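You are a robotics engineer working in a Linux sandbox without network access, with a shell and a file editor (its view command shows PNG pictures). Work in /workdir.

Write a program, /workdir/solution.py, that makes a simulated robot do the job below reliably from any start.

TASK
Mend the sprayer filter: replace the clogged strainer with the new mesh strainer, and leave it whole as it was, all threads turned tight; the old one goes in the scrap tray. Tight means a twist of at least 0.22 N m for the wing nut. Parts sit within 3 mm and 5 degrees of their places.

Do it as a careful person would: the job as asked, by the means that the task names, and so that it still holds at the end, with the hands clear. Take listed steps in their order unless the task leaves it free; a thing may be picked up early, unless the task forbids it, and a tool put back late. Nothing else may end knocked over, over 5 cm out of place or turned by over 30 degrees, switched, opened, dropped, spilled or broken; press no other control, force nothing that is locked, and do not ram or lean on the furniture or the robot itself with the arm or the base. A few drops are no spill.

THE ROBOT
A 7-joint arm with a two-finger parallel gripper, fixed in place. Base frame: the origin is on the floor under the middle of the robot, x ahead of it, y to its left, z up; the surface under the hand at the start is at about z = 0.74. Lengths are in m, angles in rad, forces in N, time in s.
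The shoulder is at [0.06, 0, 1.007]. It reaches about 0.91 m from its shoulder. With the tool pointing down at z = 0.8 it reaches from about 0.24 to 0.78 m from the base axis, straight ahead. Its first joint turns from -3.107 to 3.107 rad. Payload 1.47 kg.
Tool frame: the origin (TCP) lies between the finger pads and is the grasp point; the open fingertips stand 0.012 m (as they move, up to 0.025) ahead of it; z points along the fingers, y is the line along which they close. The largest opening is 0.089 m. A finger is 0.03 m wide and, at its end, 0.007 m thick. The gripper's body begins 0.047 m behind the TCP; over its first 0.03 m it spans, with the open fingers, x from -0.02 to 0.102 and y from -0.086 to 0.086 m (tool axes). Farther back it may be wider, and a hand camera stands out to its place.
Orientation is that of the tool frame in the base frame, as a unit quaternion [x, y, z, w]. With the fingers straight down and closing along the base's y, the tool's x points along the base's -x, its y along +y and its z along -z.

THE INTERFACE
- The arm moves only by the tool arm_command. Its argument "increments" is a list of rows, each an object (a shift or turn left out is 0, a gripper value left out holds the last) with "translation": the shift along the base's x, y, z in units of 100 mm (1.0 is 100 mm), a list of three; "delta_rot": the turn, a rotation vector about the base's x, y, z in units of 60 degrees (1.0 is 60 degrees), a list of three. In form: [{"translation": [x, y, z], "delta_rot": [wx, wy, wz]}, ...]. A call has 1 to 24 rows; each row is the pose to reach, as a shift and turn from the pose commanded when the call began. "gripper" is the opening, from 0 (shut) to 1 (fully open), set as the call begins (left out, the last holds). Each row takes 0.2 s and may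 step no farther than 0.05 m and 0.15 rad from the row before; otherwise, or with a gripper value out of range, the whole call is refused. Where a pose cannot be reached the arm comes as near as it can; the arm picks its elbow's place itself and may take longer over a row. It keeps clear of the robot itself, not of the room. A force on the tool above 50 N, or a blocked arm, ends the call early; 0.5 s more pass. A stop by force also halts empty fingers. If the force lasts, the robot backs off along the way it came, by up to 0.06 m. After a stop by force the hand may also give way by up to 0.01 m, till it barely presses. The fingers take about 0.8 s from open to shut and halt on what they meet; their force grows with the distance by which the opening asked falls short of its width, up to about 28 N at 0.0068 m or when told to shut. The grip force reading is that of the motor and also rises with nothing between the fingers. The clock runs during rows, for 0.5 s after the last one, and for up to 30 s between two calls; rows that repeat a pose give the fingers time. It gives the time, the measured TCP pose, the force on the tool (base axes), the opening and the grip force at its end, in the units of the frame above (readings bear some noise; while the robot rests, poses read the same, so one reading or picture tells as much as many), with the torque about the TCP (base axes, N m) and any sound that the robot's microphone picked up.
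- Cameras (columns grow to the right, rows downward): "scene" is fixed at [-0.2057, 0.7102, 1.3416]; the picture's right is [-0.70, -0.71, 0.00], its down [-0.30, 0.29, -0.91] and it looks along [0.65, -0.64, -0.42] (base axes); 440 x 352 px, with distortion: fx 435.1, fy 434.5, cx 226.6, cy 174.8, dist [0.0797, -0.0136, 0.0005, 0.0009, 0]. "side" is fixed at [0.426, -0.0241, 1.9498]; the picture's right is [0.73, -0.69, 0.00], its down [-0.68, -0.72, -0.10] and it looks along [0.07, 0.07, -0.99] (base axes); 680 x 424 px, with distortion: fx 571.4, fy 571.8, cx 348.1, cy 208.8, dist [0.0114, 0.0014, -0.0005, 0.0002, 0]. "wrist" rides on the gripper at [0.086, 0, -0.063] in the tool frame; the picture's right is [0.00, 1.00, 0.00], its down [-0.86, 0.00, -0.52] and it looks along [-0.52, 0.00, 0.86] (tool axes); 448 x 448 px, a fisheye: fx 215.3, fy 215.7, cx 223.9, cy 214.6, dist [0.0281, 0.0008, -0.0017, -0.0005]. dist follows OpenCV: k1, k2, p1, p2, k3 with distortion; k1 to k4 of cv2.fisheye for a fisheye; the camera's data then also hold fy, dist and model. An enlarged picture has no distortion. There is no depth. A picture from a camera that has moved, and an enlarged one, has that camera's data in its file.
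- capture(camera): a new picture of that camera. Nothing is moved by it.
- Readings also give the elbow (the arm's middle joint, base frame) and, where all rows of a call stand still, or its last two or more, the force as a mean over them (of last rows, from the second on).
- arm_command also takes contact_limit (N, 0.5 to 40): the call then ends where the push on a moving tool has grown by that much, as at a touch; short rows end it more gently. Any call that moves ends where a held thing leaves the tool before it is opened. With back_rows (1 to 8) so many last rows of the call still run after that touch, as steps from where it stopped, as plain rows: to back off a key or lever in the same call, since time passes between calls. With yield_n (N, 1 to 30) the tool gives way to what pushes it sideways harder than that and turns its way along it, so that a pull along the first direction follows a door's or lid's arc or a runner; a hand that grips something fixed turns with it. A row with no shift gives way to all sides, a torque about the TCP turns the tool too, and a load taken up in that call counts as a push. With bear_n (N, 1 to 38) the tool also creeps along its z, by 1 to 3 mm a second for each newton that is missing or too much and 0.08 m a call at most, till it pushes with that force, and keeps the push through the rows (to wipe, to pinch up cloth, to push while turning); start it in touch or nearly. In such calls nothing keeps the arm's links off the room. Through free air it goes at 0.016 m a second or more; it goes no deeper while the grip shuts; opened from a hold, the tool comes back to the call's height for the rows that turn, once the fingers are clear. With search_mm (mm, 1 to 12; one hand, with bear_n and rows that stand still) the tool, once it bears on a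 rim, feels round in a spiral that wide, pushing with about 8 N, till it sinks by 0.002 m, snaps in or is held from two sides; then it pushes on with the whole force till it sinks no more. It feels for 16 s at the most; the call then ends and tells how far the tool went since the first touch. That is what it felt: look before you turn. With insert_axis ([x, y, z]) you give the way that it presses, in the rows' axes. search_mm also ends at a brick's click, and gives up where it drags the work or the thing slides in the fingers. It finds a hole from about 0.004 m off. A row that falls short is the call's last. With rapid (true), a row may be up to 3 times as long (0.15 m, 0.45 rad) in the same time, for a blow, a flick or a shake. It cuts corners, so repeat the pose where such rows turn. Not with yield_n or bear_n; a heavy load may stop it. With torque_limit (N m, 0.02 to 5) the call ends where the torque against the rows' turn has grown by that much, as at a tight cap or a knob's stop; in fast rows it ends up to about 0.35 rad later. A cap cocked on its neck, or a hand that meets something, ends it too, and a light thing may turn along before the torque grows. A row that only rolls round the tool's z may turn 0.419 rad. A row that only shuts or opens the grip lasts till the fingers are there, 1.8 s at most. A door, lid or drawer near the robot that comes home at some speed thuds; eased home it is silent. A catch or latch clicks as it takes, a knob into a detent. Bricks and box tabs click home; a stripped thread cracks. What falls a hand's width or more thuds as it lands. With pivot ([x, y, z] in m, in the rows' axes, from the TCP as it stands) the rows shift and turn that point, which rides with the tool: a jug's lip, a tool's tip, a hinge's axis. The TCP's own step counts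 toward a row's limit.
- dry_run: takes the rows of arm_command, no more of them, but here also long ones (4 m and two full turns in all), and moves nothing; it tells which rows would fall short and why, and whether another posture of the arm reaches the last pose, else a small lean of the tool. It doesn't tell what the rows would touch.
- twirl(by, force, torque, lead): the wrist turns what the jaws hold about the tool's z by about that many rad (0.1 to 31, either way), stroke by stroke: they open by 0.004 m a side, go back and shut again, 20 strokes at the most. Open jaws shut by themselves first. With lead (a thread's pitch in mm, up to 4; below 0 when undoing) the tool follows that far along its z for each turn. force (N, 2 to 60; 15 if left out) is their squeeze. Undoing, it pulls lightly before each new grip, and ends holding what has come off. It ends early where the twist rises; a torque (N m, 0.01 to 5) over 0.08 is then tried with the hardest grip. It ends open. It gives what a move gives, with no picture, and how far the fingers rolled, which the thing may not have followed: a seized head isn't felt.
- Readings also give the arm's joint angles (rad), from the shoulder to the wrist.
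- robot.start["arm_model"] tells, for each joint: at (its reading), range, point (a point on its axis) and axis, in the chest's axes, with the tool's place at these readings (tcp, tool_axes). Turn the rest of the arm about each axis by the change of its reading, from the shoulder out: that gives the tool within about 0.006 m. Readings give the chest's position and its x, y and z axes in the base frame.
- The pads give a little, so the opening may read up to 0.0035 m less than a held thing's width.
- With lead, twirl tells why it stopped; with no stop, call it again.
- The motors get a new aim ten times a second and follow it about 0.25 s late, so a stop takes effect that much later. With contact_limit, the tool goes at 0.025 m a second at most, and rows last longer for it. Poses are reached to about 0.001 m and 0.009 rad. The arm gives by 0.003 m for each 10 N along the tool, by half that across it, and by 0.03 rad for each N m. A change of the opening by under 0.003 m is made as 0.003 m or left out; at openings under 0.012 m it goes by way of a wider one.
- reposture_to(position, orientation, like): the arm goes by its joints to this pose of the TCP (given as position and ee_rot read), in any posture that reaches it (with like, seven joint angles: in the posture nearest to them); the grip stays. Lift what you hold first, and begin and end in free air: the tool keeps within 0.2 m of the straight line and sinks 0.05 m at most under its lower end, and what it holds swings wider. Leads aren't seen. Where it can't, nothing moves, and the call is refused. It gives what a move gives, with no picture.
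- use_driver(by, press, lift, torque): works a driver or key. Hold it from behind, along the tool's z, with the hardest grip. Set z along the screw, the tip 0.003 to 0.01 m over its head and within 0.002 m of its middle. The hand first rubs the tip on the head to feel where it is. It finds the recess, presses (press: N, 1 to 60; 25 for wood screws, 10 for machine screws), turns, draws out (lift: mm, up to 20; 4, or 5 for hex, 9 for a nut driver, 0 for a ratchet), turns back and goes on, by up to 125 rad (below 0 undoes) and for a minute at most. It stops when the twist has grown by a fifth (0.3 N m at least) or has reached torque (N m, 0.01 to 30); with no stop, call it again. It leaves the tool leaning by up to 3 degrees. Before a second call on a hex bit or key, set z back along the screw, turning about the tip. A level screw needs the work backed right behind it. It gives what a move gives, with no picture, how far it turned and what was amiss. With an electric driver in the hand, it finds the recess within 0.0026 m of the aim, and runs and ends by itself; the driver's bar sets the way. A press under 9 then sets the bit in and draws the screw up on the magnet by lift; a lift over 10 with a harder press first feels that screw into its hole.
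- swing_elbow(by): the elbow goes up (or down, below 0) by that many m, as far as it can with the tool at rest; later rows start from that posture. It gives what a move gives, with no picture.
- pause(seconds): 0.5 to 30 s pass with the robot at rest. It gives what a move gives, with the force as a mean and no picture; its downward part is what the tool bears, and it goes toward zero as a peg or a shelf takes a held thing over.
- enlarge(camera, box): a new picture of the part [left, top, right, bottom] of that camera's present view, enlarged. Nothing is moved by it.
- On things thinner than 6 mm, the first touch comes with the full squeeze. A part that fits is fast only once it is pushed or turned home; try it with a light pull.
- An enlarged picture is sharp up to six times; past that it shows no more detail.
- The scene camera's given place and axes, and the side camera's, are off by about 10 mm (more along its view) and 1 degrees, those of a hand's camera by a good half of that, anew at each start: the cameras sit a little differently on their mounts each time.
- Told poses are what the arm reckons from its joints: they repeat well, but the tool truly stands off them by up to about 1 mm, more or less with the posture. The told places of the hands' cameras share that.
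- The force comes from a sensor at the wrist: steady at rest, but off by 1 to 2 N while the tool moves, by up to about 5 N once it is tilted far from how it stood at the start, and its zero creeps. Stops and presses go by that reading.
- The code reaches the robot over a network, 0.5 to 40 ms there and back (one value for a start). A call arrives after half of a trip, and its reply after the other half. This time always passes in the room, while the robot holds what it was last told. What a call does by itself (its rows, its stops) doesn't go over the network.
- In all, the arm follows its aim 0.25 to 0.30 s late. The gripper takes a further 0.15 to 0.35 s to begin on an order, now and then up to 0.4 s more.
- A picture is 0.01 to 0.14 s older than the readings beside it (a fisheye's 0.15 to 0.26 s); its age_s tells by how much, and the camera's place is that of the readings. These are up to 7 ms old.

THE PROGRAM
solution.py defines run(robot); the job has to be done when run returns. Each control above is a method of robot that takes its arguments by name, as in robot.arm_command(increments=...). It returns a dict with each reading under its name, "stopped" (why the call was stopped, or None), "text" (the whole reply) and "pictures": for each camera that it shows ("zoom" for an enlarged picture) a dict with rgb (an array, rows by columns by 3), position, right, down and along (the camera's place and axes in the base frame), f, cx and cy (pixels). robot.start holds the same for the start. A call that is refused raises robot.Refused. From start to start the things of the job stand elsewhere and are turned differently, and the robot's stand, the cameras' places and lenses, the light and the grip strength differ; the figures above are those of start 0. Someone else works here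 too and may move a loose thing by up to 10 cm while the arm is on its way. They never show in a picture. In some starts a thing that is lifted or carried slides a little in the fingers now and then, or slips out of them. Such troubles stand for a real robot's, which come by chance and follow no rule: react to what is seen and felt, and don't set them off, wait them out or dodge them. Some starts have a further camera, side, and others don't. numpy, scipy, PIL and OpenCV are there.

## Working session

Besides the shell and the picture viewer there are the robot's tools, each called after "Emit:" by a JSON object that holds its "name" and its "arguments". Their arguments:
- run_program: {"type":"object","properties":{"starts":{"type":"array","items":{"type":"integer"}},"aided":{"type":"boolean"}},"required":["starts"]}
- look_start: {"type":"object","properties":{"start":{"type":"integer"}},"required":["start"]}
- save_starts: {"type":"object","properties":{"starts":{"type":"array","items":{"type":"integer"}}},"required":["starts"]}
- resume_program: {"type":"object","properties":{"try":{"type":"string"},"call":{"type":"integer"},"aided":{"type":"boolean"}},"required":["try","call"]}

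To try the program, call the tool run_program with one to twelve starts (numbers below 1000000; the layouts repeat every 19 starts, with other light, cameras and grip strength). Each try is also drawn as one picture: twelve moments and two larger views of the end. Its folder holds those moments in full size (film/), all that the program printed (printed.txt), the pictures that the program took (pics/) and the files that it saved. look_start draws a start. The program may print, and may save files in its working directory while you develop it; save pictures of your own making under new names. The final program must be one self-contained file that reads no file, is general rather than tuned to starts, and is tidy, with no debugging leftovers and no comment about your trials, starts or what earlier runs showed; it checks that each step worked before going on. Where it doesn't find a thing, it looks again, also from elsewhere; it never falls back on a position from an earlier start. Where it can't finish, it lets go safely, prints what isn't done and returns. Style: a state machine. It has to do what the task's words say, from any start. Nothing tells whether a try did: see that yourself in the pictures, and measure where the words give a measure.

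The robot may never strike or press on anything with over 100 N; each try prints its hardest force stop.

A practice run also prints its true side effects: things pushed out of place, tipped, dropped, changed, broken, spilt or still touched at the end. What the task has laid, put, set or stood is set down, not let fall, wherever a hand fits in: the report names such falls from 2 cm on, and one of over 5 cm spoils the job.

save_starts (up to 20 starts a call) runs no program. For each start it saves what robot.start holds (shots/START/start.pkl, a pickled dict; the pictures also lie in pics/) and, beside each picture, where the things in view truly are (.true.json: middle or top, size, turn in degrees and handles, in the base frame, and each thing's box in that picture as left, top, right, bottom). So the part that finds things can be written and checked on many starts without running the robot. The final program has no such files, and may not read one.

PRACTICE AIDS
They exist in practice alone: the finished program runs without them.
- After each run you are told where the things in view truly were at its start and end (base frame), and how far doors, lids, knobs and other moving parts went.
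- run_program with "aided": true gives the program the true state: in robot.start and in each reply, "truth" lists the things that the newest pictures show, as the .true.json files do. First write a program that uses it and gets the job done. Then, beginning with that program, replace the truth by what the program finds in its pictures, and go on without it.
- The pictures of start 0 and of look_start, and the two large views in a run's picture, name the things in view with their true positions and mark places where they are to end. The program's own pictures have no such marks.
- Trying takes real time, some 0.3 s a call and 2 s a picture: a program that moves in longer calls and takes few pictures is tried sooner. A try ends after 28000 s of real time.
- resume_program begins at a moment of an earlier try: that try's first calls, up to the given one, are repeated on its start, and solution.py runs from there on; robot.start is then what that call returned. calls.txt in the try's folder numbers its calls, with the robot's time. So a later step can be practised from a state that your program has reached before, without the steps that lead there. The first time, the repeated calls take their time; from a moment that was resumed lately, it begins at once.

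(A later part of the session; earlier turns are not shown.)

View /workdir/dev/a.png

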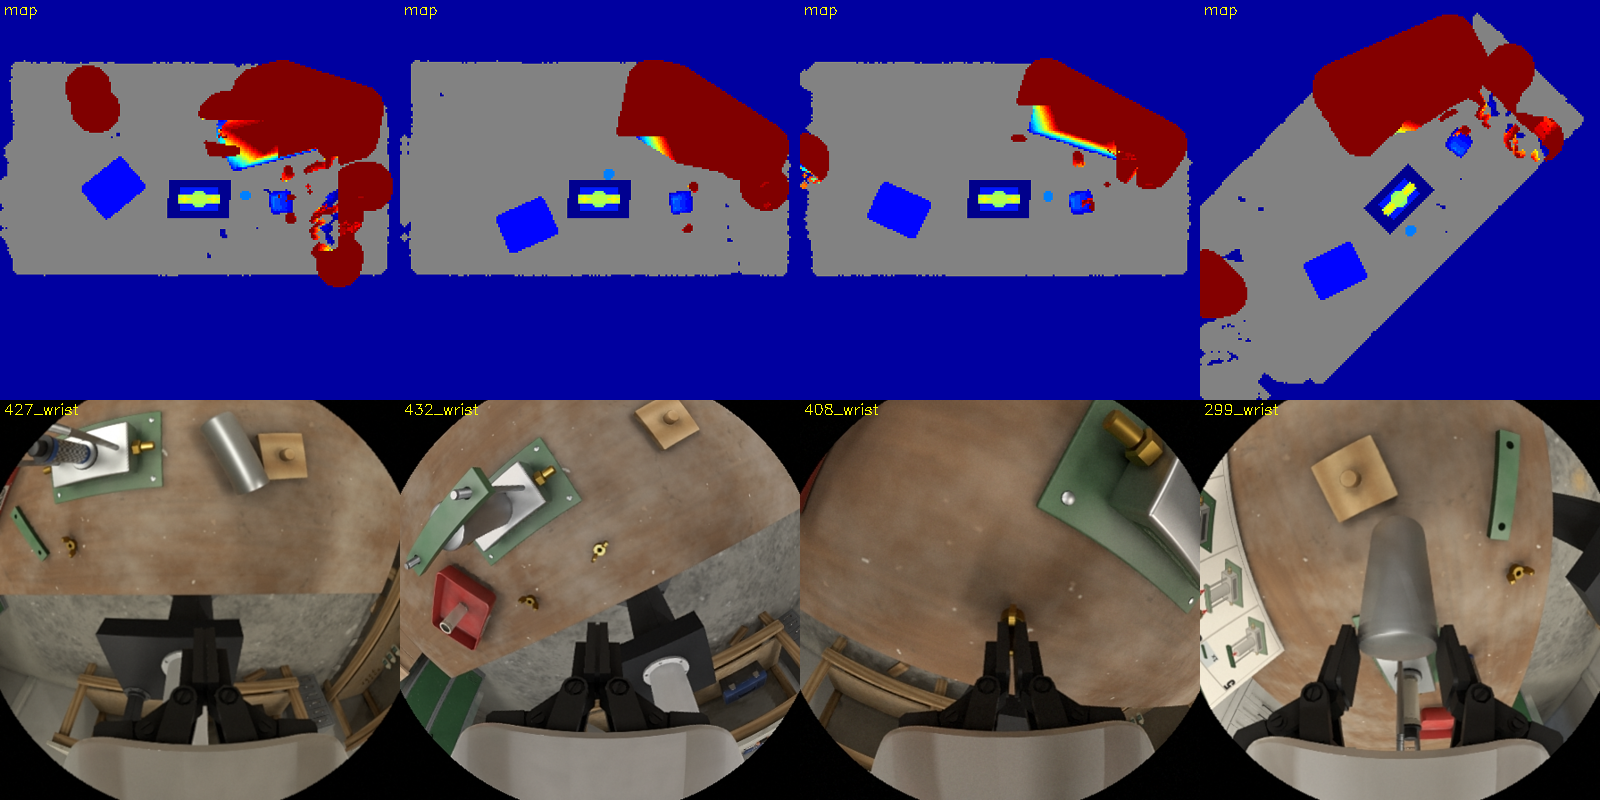

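```bash
cd /workdir && wc -l src/*.py dev/log.py && cat src/00_head.py src/10_geometry.py src/20_shapes.py
```

```text
   18 src/00_head.py
  188 src/10_geometry.py
   62 src/20_shapes.py
  215 src/30_view.py
  118 src/35_search.py
   34 src/37_kinds.py
  167 src/40_arm.py
   98 src/50_bench.py
  114 src/55_scene.py
  443 src/60_job.py
   61 dev/log.py
 1518 total
"""Mends the sprayer filter: takes it apart, scraps the clogged strainer, fits the new one, closes it.

The parts are known by their shapes and colours. Their places are found by fitting these shapes to the
hand camera's pictures, before every grip and again while they are held. The job itself is the state
machine in class Job.
"""
import collections
import copy
import enum
import functools
import math

import cv2
import numpy as np
from scipy import ndimage
from scipy.spatial import ConvexHull
from scipy.spatial.transform import Rotation

# ---------------------------------------------------------------- geometry

UP = np.array([0.0, 0.0, 1.0])
MM = 0.001


def unit(v):
    return v / (np.linalg.norm(v, axis=-1, keepdims=True) + 1e-12)


def wrap(angle, period=2 * math.pi):
    return (angle + period / 2) % period - period / 2


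def turn(vector):
    return Rotation.from_rotvec(vector).as_matrix()


def about_x(angle):
    return turn([angle, 0, 0])


def about_y(angle):
    return turn([0, angle, 0])


def about_z(angle):
    return turn([0, 0, angle])


class Pose:
    """A rigid placement: x -> R x + p."""

    def __init__(self, p=(0, 0, 0), R=None):
        self.p = np.array(p, float)
        self.R = np.eye(3) if R is None else np.array(R, float)

    def __matmul__(self, other):
        return Pose(self.R @ other.p + self.p, self.R @ other.R)

    def __call__(self, points):
        return np.asarray(points) @ self.R.T + self.p

    def inverse(self):
        return Pose(-self.R.T @ self.p, self.R.T)

    def shifted(self, shift):
        return Pose(self.p + shift, self.R)

    def nudged(self, step):
        """Shifted by step[:3] and turned about its own origin by step[3:], in the outer axes."""
        return Pose(self.p + step[:3], turn(step[3:]) @ self.R)

    @property
    def yaw(self):
        return math.atan2(self.R[1, 0], self.R[0, 0])

    @property
    def tilt(self):
        return math.acos(np.clip(self.R[2, 2], -1, 1))


def apart(one, other, distance, angle):
    """Whether two poses differ by more than a distance or an angle."""
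    return np.linalg.norm(one.p - other.p) > distance or Rotation.from_matrix(one.R @ other.R.T).magnitude() > angle


class Solid:
    """A convex solid: its corners, face planes and edges with the normals on their two sides."""

    def __init__(self, corners, colour=None):
        self.corners = np.array(corners, float)
        self.colour = colour
        hull = ConvexHull(self.corners)
        self.planes = np.unique(hull.equations.round(7), axis=0)
        self.triangles, self.normals = self.corners[hull.simplices], hull.equations[:, :3]
        self.edges = []
        for face, (simplex, neighbours) in enumerate(zip(hull.simplices, hull.neighbors)):
            for k, other in enumerate(neighbours):
                one, two = hull.equations[face, :3], hull.equations[other, :3]
                if other > face and one @ two < 0.99999:
                    ends = self.corners[np.delete(simplex, k)]
                    self.edges.append((ends[0], ends[1], one, two, one @ two < 0.6))

    def scatter(self, density):
        """Points strewn over the faces, so many to the square metre, and their normals."""
        first, second, third = self.triangles.transpose(1, 0, 2)
        areas = np.linalg.norm(np.cross(second - first, third - first), axis=1) / 2
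        chance = np.random.default_rng(0)
        faces = chance.choice(len(areas), math.ceil(areas.sum() * density), p=areas / areas.sum())
        shares = chance.dirichlet([1, 1, 1], len(faces))
        return (self.triangles[faces] * shares[..., None]).sum(axis=1), self.normals[faces]

    def hides(self, points, eye):
        """Which points have this solid between them and the eye."""
        height = points @ self.planes[:, :3].T + self.planes[:, 3] + 0.25 * MM
        rate = (eye - points) @ self.planes[:, :3].T
        with np.errstate(divide="ignore", invalid="ignore"):
            crossing = -height / rate
        enter = np.where(rate < 0, crossing, 0).max(axis=1)
        leave = np.where(rate >= 0, crossing, 1).min(axis=1)
        return enter < leave

    def distance(self, points):
        """A lower bound of the points' distance from the solid; below zero inside it."""
        return (points @ self.planes[:, :3].T + self.planes[:, 3]).max(axis=1)


def circle(radius, z, x=0.0, y=0.0, count=32):
    angles = np.arange(count) * 2 * math.pi / count
    return MM * np.column_stack([x + radius * np.cos(angles), y + radius * np.sin(angles), np.full(count, z)])


def lathe(profile, colour=None, x=0.0, y=0.0):
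    """A turned solid from (radius, z) pairs in mm."""
    return Solid(np.vstack([circle(radius, z, x, y) for radius, z in profile]), colour)


def block(xs, ys, zs, colour=None):
    """A box from its limits in mm."""
    return Solid([(x * MM, y * MM, z * MM) for x in xs for y in ys for z in zs], colour)


class Shape:
    """Solids with rims (radius, z, x, y, facing) drawn on them, and points along all their edges."""

    def __init__(self, solids, rims=(), spacing=1.5):
        self.solids, self.rims = list(solids), list(rims)
        self.corners = np.vstack([solid.corners for solid in self.solids])
        edges = [edge for solid in self.solids for edge in solid.edges]
        for radius, z, x, y, facing in rims:
            ring = circle(radius, z, x, y)
            edges += [(a, b, facing * UP, facing * UP, True) for a, b in zip(ring, np.roll(ring, 1, axis=0))]
        samples = []
        for a, b, one, two, sharp in edges:
            count = max(1, round(np.linalg.norm(b - a) / (spacing * MM)))
            along = unit(b - a)
            samples += [(*(a + (b - a) * (k + 0.5) / count), *along, *one, *two, sharp) for k in range(count)]
        table = np.array(samples, float)
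        self.points, self.tangents = table[:, 0:3], table[:, 3:6]
        self.sides = table[:, 6:9], table[:, 9:12]
        self.sharp = table[:, 12] > 0

    def hides(self, points, eye):
        hidden = np.zeros(len(points), bool)
        for solid in self.solids:
            hidden |= solid.hides(points, eye)
        return hidden

    def distance(self, points):
        return np.min([solid.distance(points) for solid in self.solids], axis=0)

    def hidden(self, points, pose, eye, covers):
        """Which of its own points are behind the shape itself or one of the covers (shape, pose)."""
        hidden = self.hides(points, pose.inverse()(eye))
        for shape, place in covers:
            back = place.inverse()
            hidden |= shape.hides(back(pose(points)), back(eye))
        return hidden

    def outline(self, pose, eye, covers=()):
        """The edge points (own frame) and tangents that show from the eye."""
        one, two = (((pose.inverse()(eye) - self.points) * side).sum(axis=1) > 0 for side in self.sides)
        chosen = np.flatnonzero((one ^ two) | (self.sharp & one))
        chosen = chosen[~self.hidden(self.points[chosen], pose, eye, covers)]
        return self.points[chosen], self.tangents[chosen]

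    def paint(self):
        """Points on the coloured faces but not in their holes, with their normals and colours."""
        solids = [solid for solid in self.solids if solid.colour]
        density = 900 / np.ptp(self.corners, axis=0).max() ** 2 / len(solids) ** 0.5
        strewn = [solid.scatter(density) for solid in solids]
        points, normals = (np.vstack(column) for column in zip(*strewn))
        colours = np.concatenate([[solid.colour] * len(spots) for solid, (spots, _) in zip(solids, strewn)])
        keep = np.ones(len(points), bool)
        for radius, z, x, y, _ in self.rims:
            offset = points / MM - [x, y, z]
            keep &= (np.hypot(offset[:, 0], offset[:, 1]) > radius) | (np.abs(offset[:, 2]) > 0.5)
        return points[keep], normals[keep], colours[keep]

    def skin(self, pose, eye, covers=()):
        """The painted points (own frame) that face the eye, and their colours."""
        points, normals, colours = self.paint
        chosen = np.flatnonzero((unit(pose.inverse()(eye) - points) * normals).sum(axis=1) > 0.4)
        chosen = chosen[::len(chosen) // 150 + 1]
        chosen = chosen[~self.hidden(points[chosen], pose, eye, covers)]
        return points[chosen], colours[chosen]
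# ---------------------------------------------------------------- shapes (mm, origin at the foot)

STUD = 48
STUD_TOP = 182.5 * MM
BAR_TOP = 166 * MM


def wing(side):
    profile = [(6.6, 11.6), (9.0, 1.0), (18.8, 9.8), (20.4, 22.8), (18.0, 24.6), (12.2, 25.4)]
    return Solid([(side * x * MM, y * MM, z * MM) for x, z in profile for y in (-2.1, 2.1)], "brass")


def strainer_shape(ring_colour, mesh_colour):
    return Shape([lathe([(14, 0), (14, 7.2)], ring_colour), lathe([(14, 68.8), (14, 76)], ring_colour),
                  lathe([(13.4, 7.2), (13.4, 68.8)], mesh_colour)], [(10.5, 76, 0, 0, 1), (10.5, 0, 0, 0, -1)])


def tray_shape():
    corners = [circle(11, z, x, y, 16) for x in (-74, 74) for y in (-54, 54) for z in (0, 40)]
    return Shape([Solid(np.vstack(corners), "red")], spacing=4)


NUT = Shape([lathe([(9.2, 0), (9.2, 11.6)], "brass"), wing(1), wing(-1)],
            [(4.3, 11.6, 0, 0, 1), (4.3, 0, 0, 0, -1)], spacing=1)
BAR = Shape([block((-64, 64), (-13, 13), (0, 12), "green")],
            [(4.85, z, x, 0, facing) for x in (-STUD, STUD) for z, facing in ((12, 1), (0, -1))])
HOUSING = Shape([lathe([(25.2, 0), (25.2, 104.6)]), lathe([(25.2, 104.6), (24.1, 106.8), (21.5, 108)], "steel")],
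                [(24.1, 106.8, 0, 0, 1), (22.4, 0, 0, 0, -1)], spacing=2)
STOPPER = Shape([lathe([(9, 0), (10.3, 2), (10.3, 8)], "black"), lathe([(15, 8), (15, 11)], "black"),
                 lathe([(8.9, 11), (8.9, 23.8), (7.7, 25)], "black")], spacing=1)
NEW_STRAINER = strainer_shape("blue", None)
OLD_STRAINER = strainer_shape("beige", "beige")
TRAY = tray_shape()

SCREW_RIMS = [(3.9, 5.3, x, y, 1) for x in (-86, 86) for y in (-46, 46)]
BODY_SOLIDS = [block((-99, 99), (-59, 59), (0, 5), "green"), block((-62.5, 62.5), (-34, 34), (5, 46)),
               *(lathe([(4, 46), (4, 180.8), (2.95, 182.3)], x=x) for x in (-STUD, STUD))]
BARE_FILTER = Shape([*BODY_SOLIDS, lathe([(21.4, 46), (21.4, 52)]), lathe([(9.3, 52), (9.3, 96), (5.5, 101)], "black")],
                    SCREW_RIMS, spacing=2)
CLOSED_FILTER = Shape([*BODY_SOLIDS, lathe([(25.2, 46), (25.2, 150.6), (24.1, 152.8), (21.5, 154)]),
                       block((-64, 64), (-13, 13), (154, 166), "green")], SCREW_RIMS, spacing=2)


def fingertip(opening):
    """How far the fingertips stand ahead of the TCP; they swing back as they open."""
    return MM * np.interp(opening / MM, [0, 19, 28, 40, 51, 70, 89], [24.2, 25.1, 24.8, 24.1, 22.5, 18.6, 12.2])


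@functools.cache
def finger_shape(opening):
    """Pads, links and palm in the tool frame."""
    tip, half = fingertip(opening) / MM, opening / MM / 2
    pad = [(half, tip), (half + 7, tip), (half, tip - 40), (half + 14, tip - 40)]
    link = [(half + 3, tip - 36), (half + 20, tip - 36), (10, -47), (46 + 0.85 * half, -47), (46 + 0.85 * half, -72)]
    solids = [Solid([(x * MM, side * y * MM, z * MM) for y, z in profile for x in (-15, 15)])
              for profile in (pad, link) for side in (-1, 1)]
    palm = [(x * a * MM, y * MM, z * MM) for a, z in ((21, -47), (40, -100)) for x in (-1, 1) for y in (-43, 43)]
    return Shape([*solids, Solid(palm)], spacing=8)


HAND_BODY = Shape([block((38, 102), (-24, 24), (-100, -53)), block((-58, -20), (-23, 23), (-120, -78)),
                   block((-42, 42), (-45, 45), (-290, -100))], spacing=12)
```

```bash
cd /workdir && cat src/30_view.py src/35_search.py src/37_kinds.py
```

```text
# ---------------------------------------------------------------- pictures and edge fitting


class Calibration:
    """The hand camera's true pose in its told frame, and the table's colour as it sees it."""

    def __init__(self):
        self.mount = Pose()
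        self.wood = np.zeros(3)


class View:
    """One picture, its camera's told pose, and the (shape, pose) that may stand in front of things."""

    def __init__(self, picture, told, calibration, covers=()):
        self.rgb = np.asarray(picture["rgb"], np.float32)
        self.size = np.array(self.rgb.shape[1::-1])
        self.told, self.calibration = told, calibration
        self.focal = np.array([picture["f"], picture.get("fy", picture["f"])], float)
        self.centre = np.array([picture["cx"], picture["cy"]], float)
        self.fisheye = picture["dist"] if picture.get("model") == "fisheye" else None
        self.covers = list(covers)
        self.tones = cv2.GaussianBlur(16 * np.sqrt(self.rgb + 4), (0, 0), 0.7)

    @property
    def camera(self):
        return self.told @ self.calibration.mount

    def seen_from(self, frame):
        """The same picture with its camera and covers told in another frame."""
        view = copy.copy(self)
        view.told = frame.inverse() @ self.told
        view.covers = [(shape, frame.inverse() @ pose) for shape, pose in self.covers]
        return view

    def reaches(self, point, error):
        """Shrinking search widths (pixels) for edges that may be off by so many metres at a point."""
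        widest = max(5.0, error * self.focal[0] / np.linalg.norm(point - self.camera.p))
        return [round(reach) for reach in np.geomspace(widest, 3, 4)]

    def project(self, points, mount=None):
        local = (self.told @ (mount or self.calibration.mount)).inverse()(points)
        if self.fisheye is None:
            flat = local[..., :2] / np.maximum(local[..., 2:], 1e-3)
        else:
            aside = np.hypot(local[..., 0], local[..., 1])[..., None] + 1e-9
            angle = np.minimum(np.arctan2(aside, local[..., 2:]), 1.5)
            flat = local[..., :2] / aside * angle * np.polyval([*self.fisheye[::-1], 1], angle ** 2)
        return flat * self.focal + self.centre - 0.5

    def ground(self, pixel, z):
        """Where a pixel's ray comes down to height z; far off if it does not."""
        flat = (np.asarray(pixel) + 0.5 - self.centre) / self.focal
        if self.fisheye is not None:
            bent = angle = np.linalg.norm(flat)
            for _ in range(4):
                angle = bent / np.polyval([*self.fisheye[::-1], 1], angle ** 2)
            flat = unit(flat) * math.tan(min(angle, 1.5))
        ray = self.camera.R @ [*flat, 1.0]
        return self.camera.p + ray * (z - self.camera.p[2]) / min(ray[2], -1e-3)

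    def inside(self, pixels, margin=0):
        inside = ((pixels >= margin) & (pixels <= self.size - 1 - margin)).all(axis=-1)
        if self.fisheye is not None:
            inside &= np.linalg.norm((pixels - self.centre) / self.focal, axis=-1) < 1.11
        return inside

    def cells(self, pixels):
        """Row and column indices of the nearest pixels."""
        whole = np.clip(np.rint(pixels), 0, self.size - 1).astype(int)
        return whole[..., 1], whole[..., 0]

    def silhouette(self, shape, pose, grow=0):
        mask = np.zeros(self.rgb.shape[:2], np.uint8)
        for solid in shape.solids:
            corners = np.clip(self.project(pose(solid.corners)), -3000, 3000)
            cv2.fillConvexPoly(mask, cv2.convexHull(np.rint(corners).astype(np.int32)), 1)
        return cv2.dilate(mask, np.ones((2 * grow + 1, 2 * grow + 1), np.uint8)) > 0

    def unobstructed(self):
        columns, rows = np.meshgrid(*(np.arange(n) for n in self.size))
        mask = self.inside(np.dstack([columns, rows]), 1)
        for shape, pose in self.covers:
            mask &= ~self.silhouette(shape, pose, 3)
        return mask

    def chroma(self):
        """Red against green, blue against green, and brightness, all as logarithms."""
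        red, green, blue = np.log(cv2.GaussianBlur(self.rgb, (0, 0), 0.9) + 6).transpose(2, 0, 1)
        return np.dstack([red - green, blue - green, (red + green + blue) / 3])

    def colours(self):
        """Masks of the colours that matter. They are judged against the table's, which undoes any cast."""
        red, blue, light = (self.chroma - self.calibration.wood).transpose(2, 0, 1)
        warm, purple = (red - blue) / 2, red + blue
        grey = (warm < -0.09) & (np.abs(purple) < 0.12)
        masks = {"wood": (warm > -0.095) & (warm < 0.17) & (purple > -0.04) & (purple < 0.08) & (light > -1.1),
                 "green": (red < -0.15) & (purple < -0.12) & (blue > -0.3),
                 "red": (red > 0.22) & (blue > 0.0),
                 "blue": (blue > 0.28) & (red < -0.1),
                 "brass": (blue < -0.25) & (purple < -0.22) & (red > -0.22),
                 "black": (grey & (light < -0.2)) | ((light < -1.25) & (np.abs(purple) < 0.2)),
                 "steel": grey & (light > -0.45),
                 "beige": (warm < -0.035) & (warm > -0.14) & (np.abs(purple) < 0.1) & (light > -0.6)}
        return {name: mask & self.unobstructed for name, mask in masks.items()}

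    def edge_maps(self):
        """For eight directions of the normal: how surely an edge runs within two pixels."""
        across, down = (cv2.Sobel(self.tones, cv2.CV_32F, *order) / 8 for order in ((1, 0), (0, 1)))
        slopes = np.array([np.linalg.norm(across * math.cos(a) + down * math.sin(a), axis=2)
                           for a in np.arange(8) * math.pi / 8])
        sure = trust(slopes) * (slopes / (slopes.max(axis=0) + 1e-6)) ** 4
        return np.array([cv2.blur(cv2.dilate(layer, np.ones((3, 3), np.uint8)), (3, 3)) for layer in sure])

    def edge_pixels(self, points, tangents, mount=None):
        """Pixels of edge points, and the edges' normals in the picture."""
        pixels = self.project(points, mount)
        along = unit(self.project(points + 1e-4 * tangents, mount) - pixels)
        return pixels, along[:, ::-1] * [-1, 1]

    def steps(self, pixels, normals, reach, keep=4):
        """Offsets and strengths of the strongest colour steps across each edge, within reach pixels."""
        offsets = np.arange(-reach - 1, reach + 1.25, 0.5)
        profile = 0
        for aside in (-1.5, 0, 1.5):
            spots = (pixels + aside * normals[:, ::-1] * [1, -1])[:, None] + offsets[:, None] * normals[:, None]
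            profile = profile + cv2.remap(self.tones, spots.astype(np.float32), None, cv2.INTER_LINEAR,
                                          borderMode=cv2.BORDER_REPLICATE) / 3
        slope = np.linalg.norm(2 * ndimage.gaussian_filter1d(profile, 1.2, axis=1, order=1), axis=2)
        before, here, after = slope[:, :-2], slope[:, 1:-1], slope[:, 2:]
        peaks = np.where((here > before) & (here >= after), here, 0)
        exact = offsets[1:-1] + 0.25 * (before - after) / np.minimum(before - 2 * here + after, -1e-6)
        best = np.argsort(-peaks, axis=1)[:, :keep]
        strength = np.take_along_axis(peaks, best, axis=1)
        return np.where(strength > 0, np.take_along_axis(exact, best, axis=1), 0), strength


def trust(strength):
    """How surely a colour step of this strength is an edge and not grain."""
    return strength ** 3 / (strength ** 3 + 5.0 ** 3)


def table_colour(view, centre):
    """The median chroma of the warm-coloured table round a point."""
    reach = np.linspace(-0.3, 0.3, 60)
    pixels = view.project(centre + np.array([(x, y, 0) for x in reach for y in reach]))
    cells = view.cells(pixels[view.inside(pixels)])
    samples = view.chroma[cells][view.unobstructed[cells]]
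    red, blue = samples[:, 0], samples[:, 1]
    warm = samples[(red - blue > 0.27) & (np.abs(red + blue) < 0.2)]
    return np.median(warm if len(warm) > 0.15 * len(samples) else samples, axis=0)


class Fit:
    """A fitted pose, the camera's mount, and the share of the shape's outline that the pictures bear out."""

    def __init__(self, pose, mount, support):
        self.pose, self.mount, self.support = pose, mount, support
        self.quality = support


def fit_shape(shape, pose, views, freedom, reaches=(10, 5, 3), mount_freedom=None, covers=(), pivot=np.zeros(3)):
    """Moves the shape till its edges lie on the pictures' edges.

    freedom holds the likely errors of the pose: three shifts and three turns about the pivot (own frame).
    With mount_freedom the camera's mount is fitted too.
    """
    scale = np.array([*freedom, *(np.zeros(6) if mount_freedom is None else mount_freedom)], float)
    free = np.flatnonzero(scale > 0)
    mount0 = views[0].calibration.mount

    def unpack(x):
        step = np.zeros(12)
        step[free] = x * scale[free]
        return (pose @ Pose(pivot)).nudged(step[:6]) @ Pose(-pivot), mount0.nudged(step[6:])

    x, support = np.zeros(len(free)), 0.0
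    for reach in reaches:
        here, mount = unpack(x)
        rows, offsets, strengths = [], [], []
        nearby = [unpack(x + 0.01 * row) for row in np.eye(len(x))]
        for view in views:
            points, tangents = shape.outline(here, (view.told @ mount).p, [*view.covers, *covers])
            pixels, normals = view.edge_pixels(here(points), tangents @ here.R.T, mount)
            seen = view.inside(pixels, 3)
            if seen.sum() < 5:
                continue
            points, pixels, normals = points[seen], pixels[seen], normals[seen]
            columns = [((view.project(there(points), other) - pixels) * normals).sum(axis=1) / 0.01
                       for there, other in nearby]
            offset, strength = view.steps(pixels, normals, reach)
            rows.append(np.column_stack(columns))
            offsets.append(offset)
            strengths.append(strength)
        if not rows:
            return Fit(here, mount, 0.0)
        rows, offsets, strengths = np.vstack(rows), np.vstack(offsets), np.vstack(strengths)
        sure = trust(strengths)
        merit = sure * np.sqrt(strengths / (strengths.max(axis=1, keepdims=True) + 1e-9))
        step = np.zeros(len(x))
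        for blur in np.geomspace(reach / 2, max(0.7, reach / 6), 8):
            misses = offsets - (rows @ step)[:, None]
            weights = merit * np.exp(-0.5 * (misses / blur) ** 2)
            weights /= weights.sum(axis=1, keepdims=True) + 0.25
            weights /= 6 * blur ** 2
            normal = rows.T @ (rows * weights.sum(axis=1)[:, None]) + np.eye(len(x))
            step += np.linalg.solve(normal, rows.T @ (weights * misses).sum(axis=1) - x - step)
        x += step
        misses = offsets - (rows @ step)[:, None]
        support = float((sure * np.exp(-0.5 * (misses / 1.5) ** 2)).max(axis=1).mean())
    return Fit(*unpack(x), support)
# ---------------------------------------------------------------- searching for things


def thinned(*columns, count=70):
    picks = np.unique(np.linspace(0, len(columns[0]) - 1, count).astype(int)) if len(columns[0]) else []
    return [column[picks] for column in columns]


def colour_match(shape, pose, view, shifts=np.zeros((1, 3)), covers=()):
    """For each shift: how many of the shape's painted points show their colour, and how many show at all."""
    points, colours = shape.skin(pose, view.camera.p, covers)
    pixels = view.project(pose(points) + shifts[:, None])
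    rows, columns = view.cells(pixels)
    seen = view.unobstructed[rows, columns] & view.inside(pixels)
    matches = np.zeros(len(shifts))
    for colour in set(colours):
        matches += (view.colours[colour][rows, columns] & seen & (colours == colour)).sum(axis=1)
    return matches, seen.sum(axis=1)


def colour_share(shape, pose, views, covers=()):
    matches, seen = np.sum([colour_match(shape, pose, view, covers=covers) for view in views], axis=0)
    return float(matches[0] / (seen[0] + 3))


def likeness(shape, pose, view, shifts):
    """A quick score, by edges and colour, of the shape standing at each shift from the pose."""
    points, tangents = thinned(*shape.outline(pose, view.camera.p))
    _, normals = view.edge_pixels(pose(points), tangents @ pose.R.T)
    directions = np.rint(np.arctan2(normals[:, 1], normals[:, 0]) / (math.pi / 8)).astype(int) % 8
    pixels = view.project(pose(points) + shifts[:, None])
    rows, columns = view.cells(pixels)
    seen = view.unobstructed[rows, columns] & view.inside(pixels)
    edges = np.where(seen, view.edge_maps[directions, rows, columns], 0.15).mean(axis=1)
    matches, seen = colour_match(shape, pose, view, shifts)
    return edges * (0.25 + matches / (seen + 5))


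def blobs(view, colour, area, z):
    """The middles, at height z, of the patches of a colour that are about as large as the given area."""
    mask = cv2.morphologyEx(view.colours[colour].astype(np.uint8), cv2.MORPH_CLOSE, np.ones((3, 3), np.uint8))
    _, _, sizes, centres = cv2.connectedComponentsWithStats(mask)
    for size, centre in zip(sizes[1:, cv2.CC_STAT_AREA], centres[1:]):
        point = view.ground(centre, z)
        expected = area * (view.focal[0] / np.linalg.norm(point - view.camera.p)) ** 2
        if max(4, 0.12 * expected) < size < 6 * expected:
            yield point, centre


class Kind:
    """A sort of thing: its shape, the ways it can rest, and the colour patches that give it away.

    patches are the middles of those patches (mm, own frame), area their size (mm²), and period the turn
    about its own axis after which it looks the same (0 for round things).
    """

    def __init__(self, name, shape, colour, patches, area, period, rests=()):
        self.name, self.shape, self.colour, self.period = name, shape, colour, period
        self.patches, self.area = np.array(patches) * MM, area * MM ** 2
        self.rests = [np.eye(3), *rests]
        self.height = shape.corners[:, 2].max()
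        self.middle = UP * self.height / 2
        self.size = np.ptp(shape.corners, axis=0).max()

    def resting(self, rotation, level):
        return Pose([0, 0, level - (self.shape.corners @ rotation[2]).min()], rotation)

    def attitudes(self):
        for rest in self.rests:
            span = self.period if abs(rest[2, 2]) > 0.99 else 2 * math.pi
            step = 0.13 if self.size > 0.11 else 0.22
            yield from (about_z(yaw) @ rest for yaw in np.arange(0, span + 1e-6, step))


def guesses(kind, view, centre, level, count=4):
    """The likeliest resting poses of a thing that has one of its patches at a pixel."""
    reach = np.linspace(-1, 1, 9) * min(0.2 * kind.size, 1.3 * math.sqrt(kind.area))
    shifts = np.array([(x, y, 0) for x in reach for y in reach])
    ranked = []
    for rotation in kind.attitudes():
        rest = kind.resting(rotation, level)
        for patch in rest(kind.patches):
            pose = rest.shifted(view.ground(centre, patch[2]) - patch)
            scores = likeness(kind.shape, pose, view, shifts)
            ranked.append((scores.max(), pose.shifted(shifts[scores.argmax()])))
    return [pose for _, pose in sorted(ranked, key=lambda entry: -entry[0])[:count]]


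def best_turn(shape, pose, view, span):
    """The pose turned about its own axis, by span at most, to where the shape's colour matches best."""
    turned = [pose @ Pose(R=about_z(angle)) for angle in np.arange(-span, span + 0.01, 0.1)]
    return max(turned, key=lambda guess: colour_share(shape, guess, [view]))


def refine(kind, pose, views, reaches=(6, 3, 2), loose=False, covers=()):
    """Fits a thing from a guess, turning it about its middle. A loose fit frees its height and tilt too."""
    turns = 0.15 if kind.period or abs(pose.R[2, 2]) < 0.95 else 0.0
    freedom = [0.006, 0.006, 0.004 if loose else 0.0004, *[0.15 if loose else 0.0] * 2, turns]
    fit = fit_shape(kind.shape, pose, views, freedom, reaches, covers=covers, pivot=kind.middle)
    fit.quality = fit.support * min(1.0, 0.2 + colour_share(kind.shape, fit.pose, views, covers) / 0.75)
    return fit


def search(kind, views, level, near, within, plausible=lambda pose: True):
    """The best fit of a thing resting at a level, trying the patches nearest to a point first."""
    patches = [(np.linalg.norm((point - near)[:2]), number, view, centre) for number, view in enumerate(views)
               for point, centre in blobs(view, kind.colour, kind.area, level + kind.patches[:, 2].mean())]
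    best = None
    for distance, _, view, centre in sorted(patches, key=lambda entry: entry[:2])[:12]:
        if distance > within:
            break
        for pose in filter(plausible, guesses(kind, view, centre, level)):
            fit = refine(kind, pose, views)
            if fit.quality > (best.quality if best else 0.36):
                best = fit
        if best and best.quality > 0.5:
            break
    return best
class Grip:
    """How an upright part is taken: the TCP's height over its foot, its width, the opening to go in with."""

    def __init__(self, height, width, opening):
        self.height, self.width, self.opening = height * MM, width * MM, opening * MM


class PartKind(Kind):
    """A kind of loose part. side is the Grip for when it lies; its height is then measured along the part."""

    def __init__(self, *kind, grip, side):
        super().__init__(*kind)
        self.grip, self.side = grip, side


def lying(degrees, rolled=0):
    return about_x(math.radians(degrees)) @ about_z(math.radians(rolled))


STRAINER_GRIPS = {"grip": Grip(84, 28, 50), "side": Grip(54, 27, 50)}
FILTER = Kind("filter", CLOSED_FILTER, "green", [(0, 0, 30)], 9000, math.pi)
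SCRAP_TRAY = Kind("scrap tray", TRAY, "red", [(0, 0, 25)], 22000, math.pi)
MESH_STRAINER = PartKind("mesh strainer", NEW_STRAINER, "blue", [(0, 0, 73), (0, 0, 3)], 400, 0, [lying(90)],
                         **STRAINER_GRIPS)
CLOGGED_STRAINER = PartKind("clogged strainer", OLD_STRAINER, "beige", [(0, 0, 73), (0, 0, 38)], 900, 0, [lying(90)],
                            **STRAINER_GRIPS)
STRAINER_STOPPER = PartKind("stopper", STOPPER, "black", [(0, 0, 14)], 700, 0, [lying(58), lying(117), lying(180)],
                            grip=Grip(38, 17.8, 40), side=Grip(9.5, 30, 50))
FILTER_HOUSING = PartKind("housing", HOUSING, "steel", [(0, 0, 107), (0, 0, 54)], 1700, 0, [lying(90), lying(180)],
                          grip=Grip(98, 50.7, 74), side=Grip(70, 50.7, 74))
CLAMP_BAR = PartKind("clamp bar", BAR, "green", [(0, 0, 10)], 3300, math.pi, [lying(90)],
                     grip=Grip(26.8, 26, 48), side=Grip(6, 12, 34))
WING_NUT = PartKind("wing nut", NUT, "brass", [(0, 0, 12)], 520, math.pi, [lying(90), lying(117), lying(180)],
                    grip=Grip(27.5, 18.5, 36), side=Grip(18, 40.5, 60))
```

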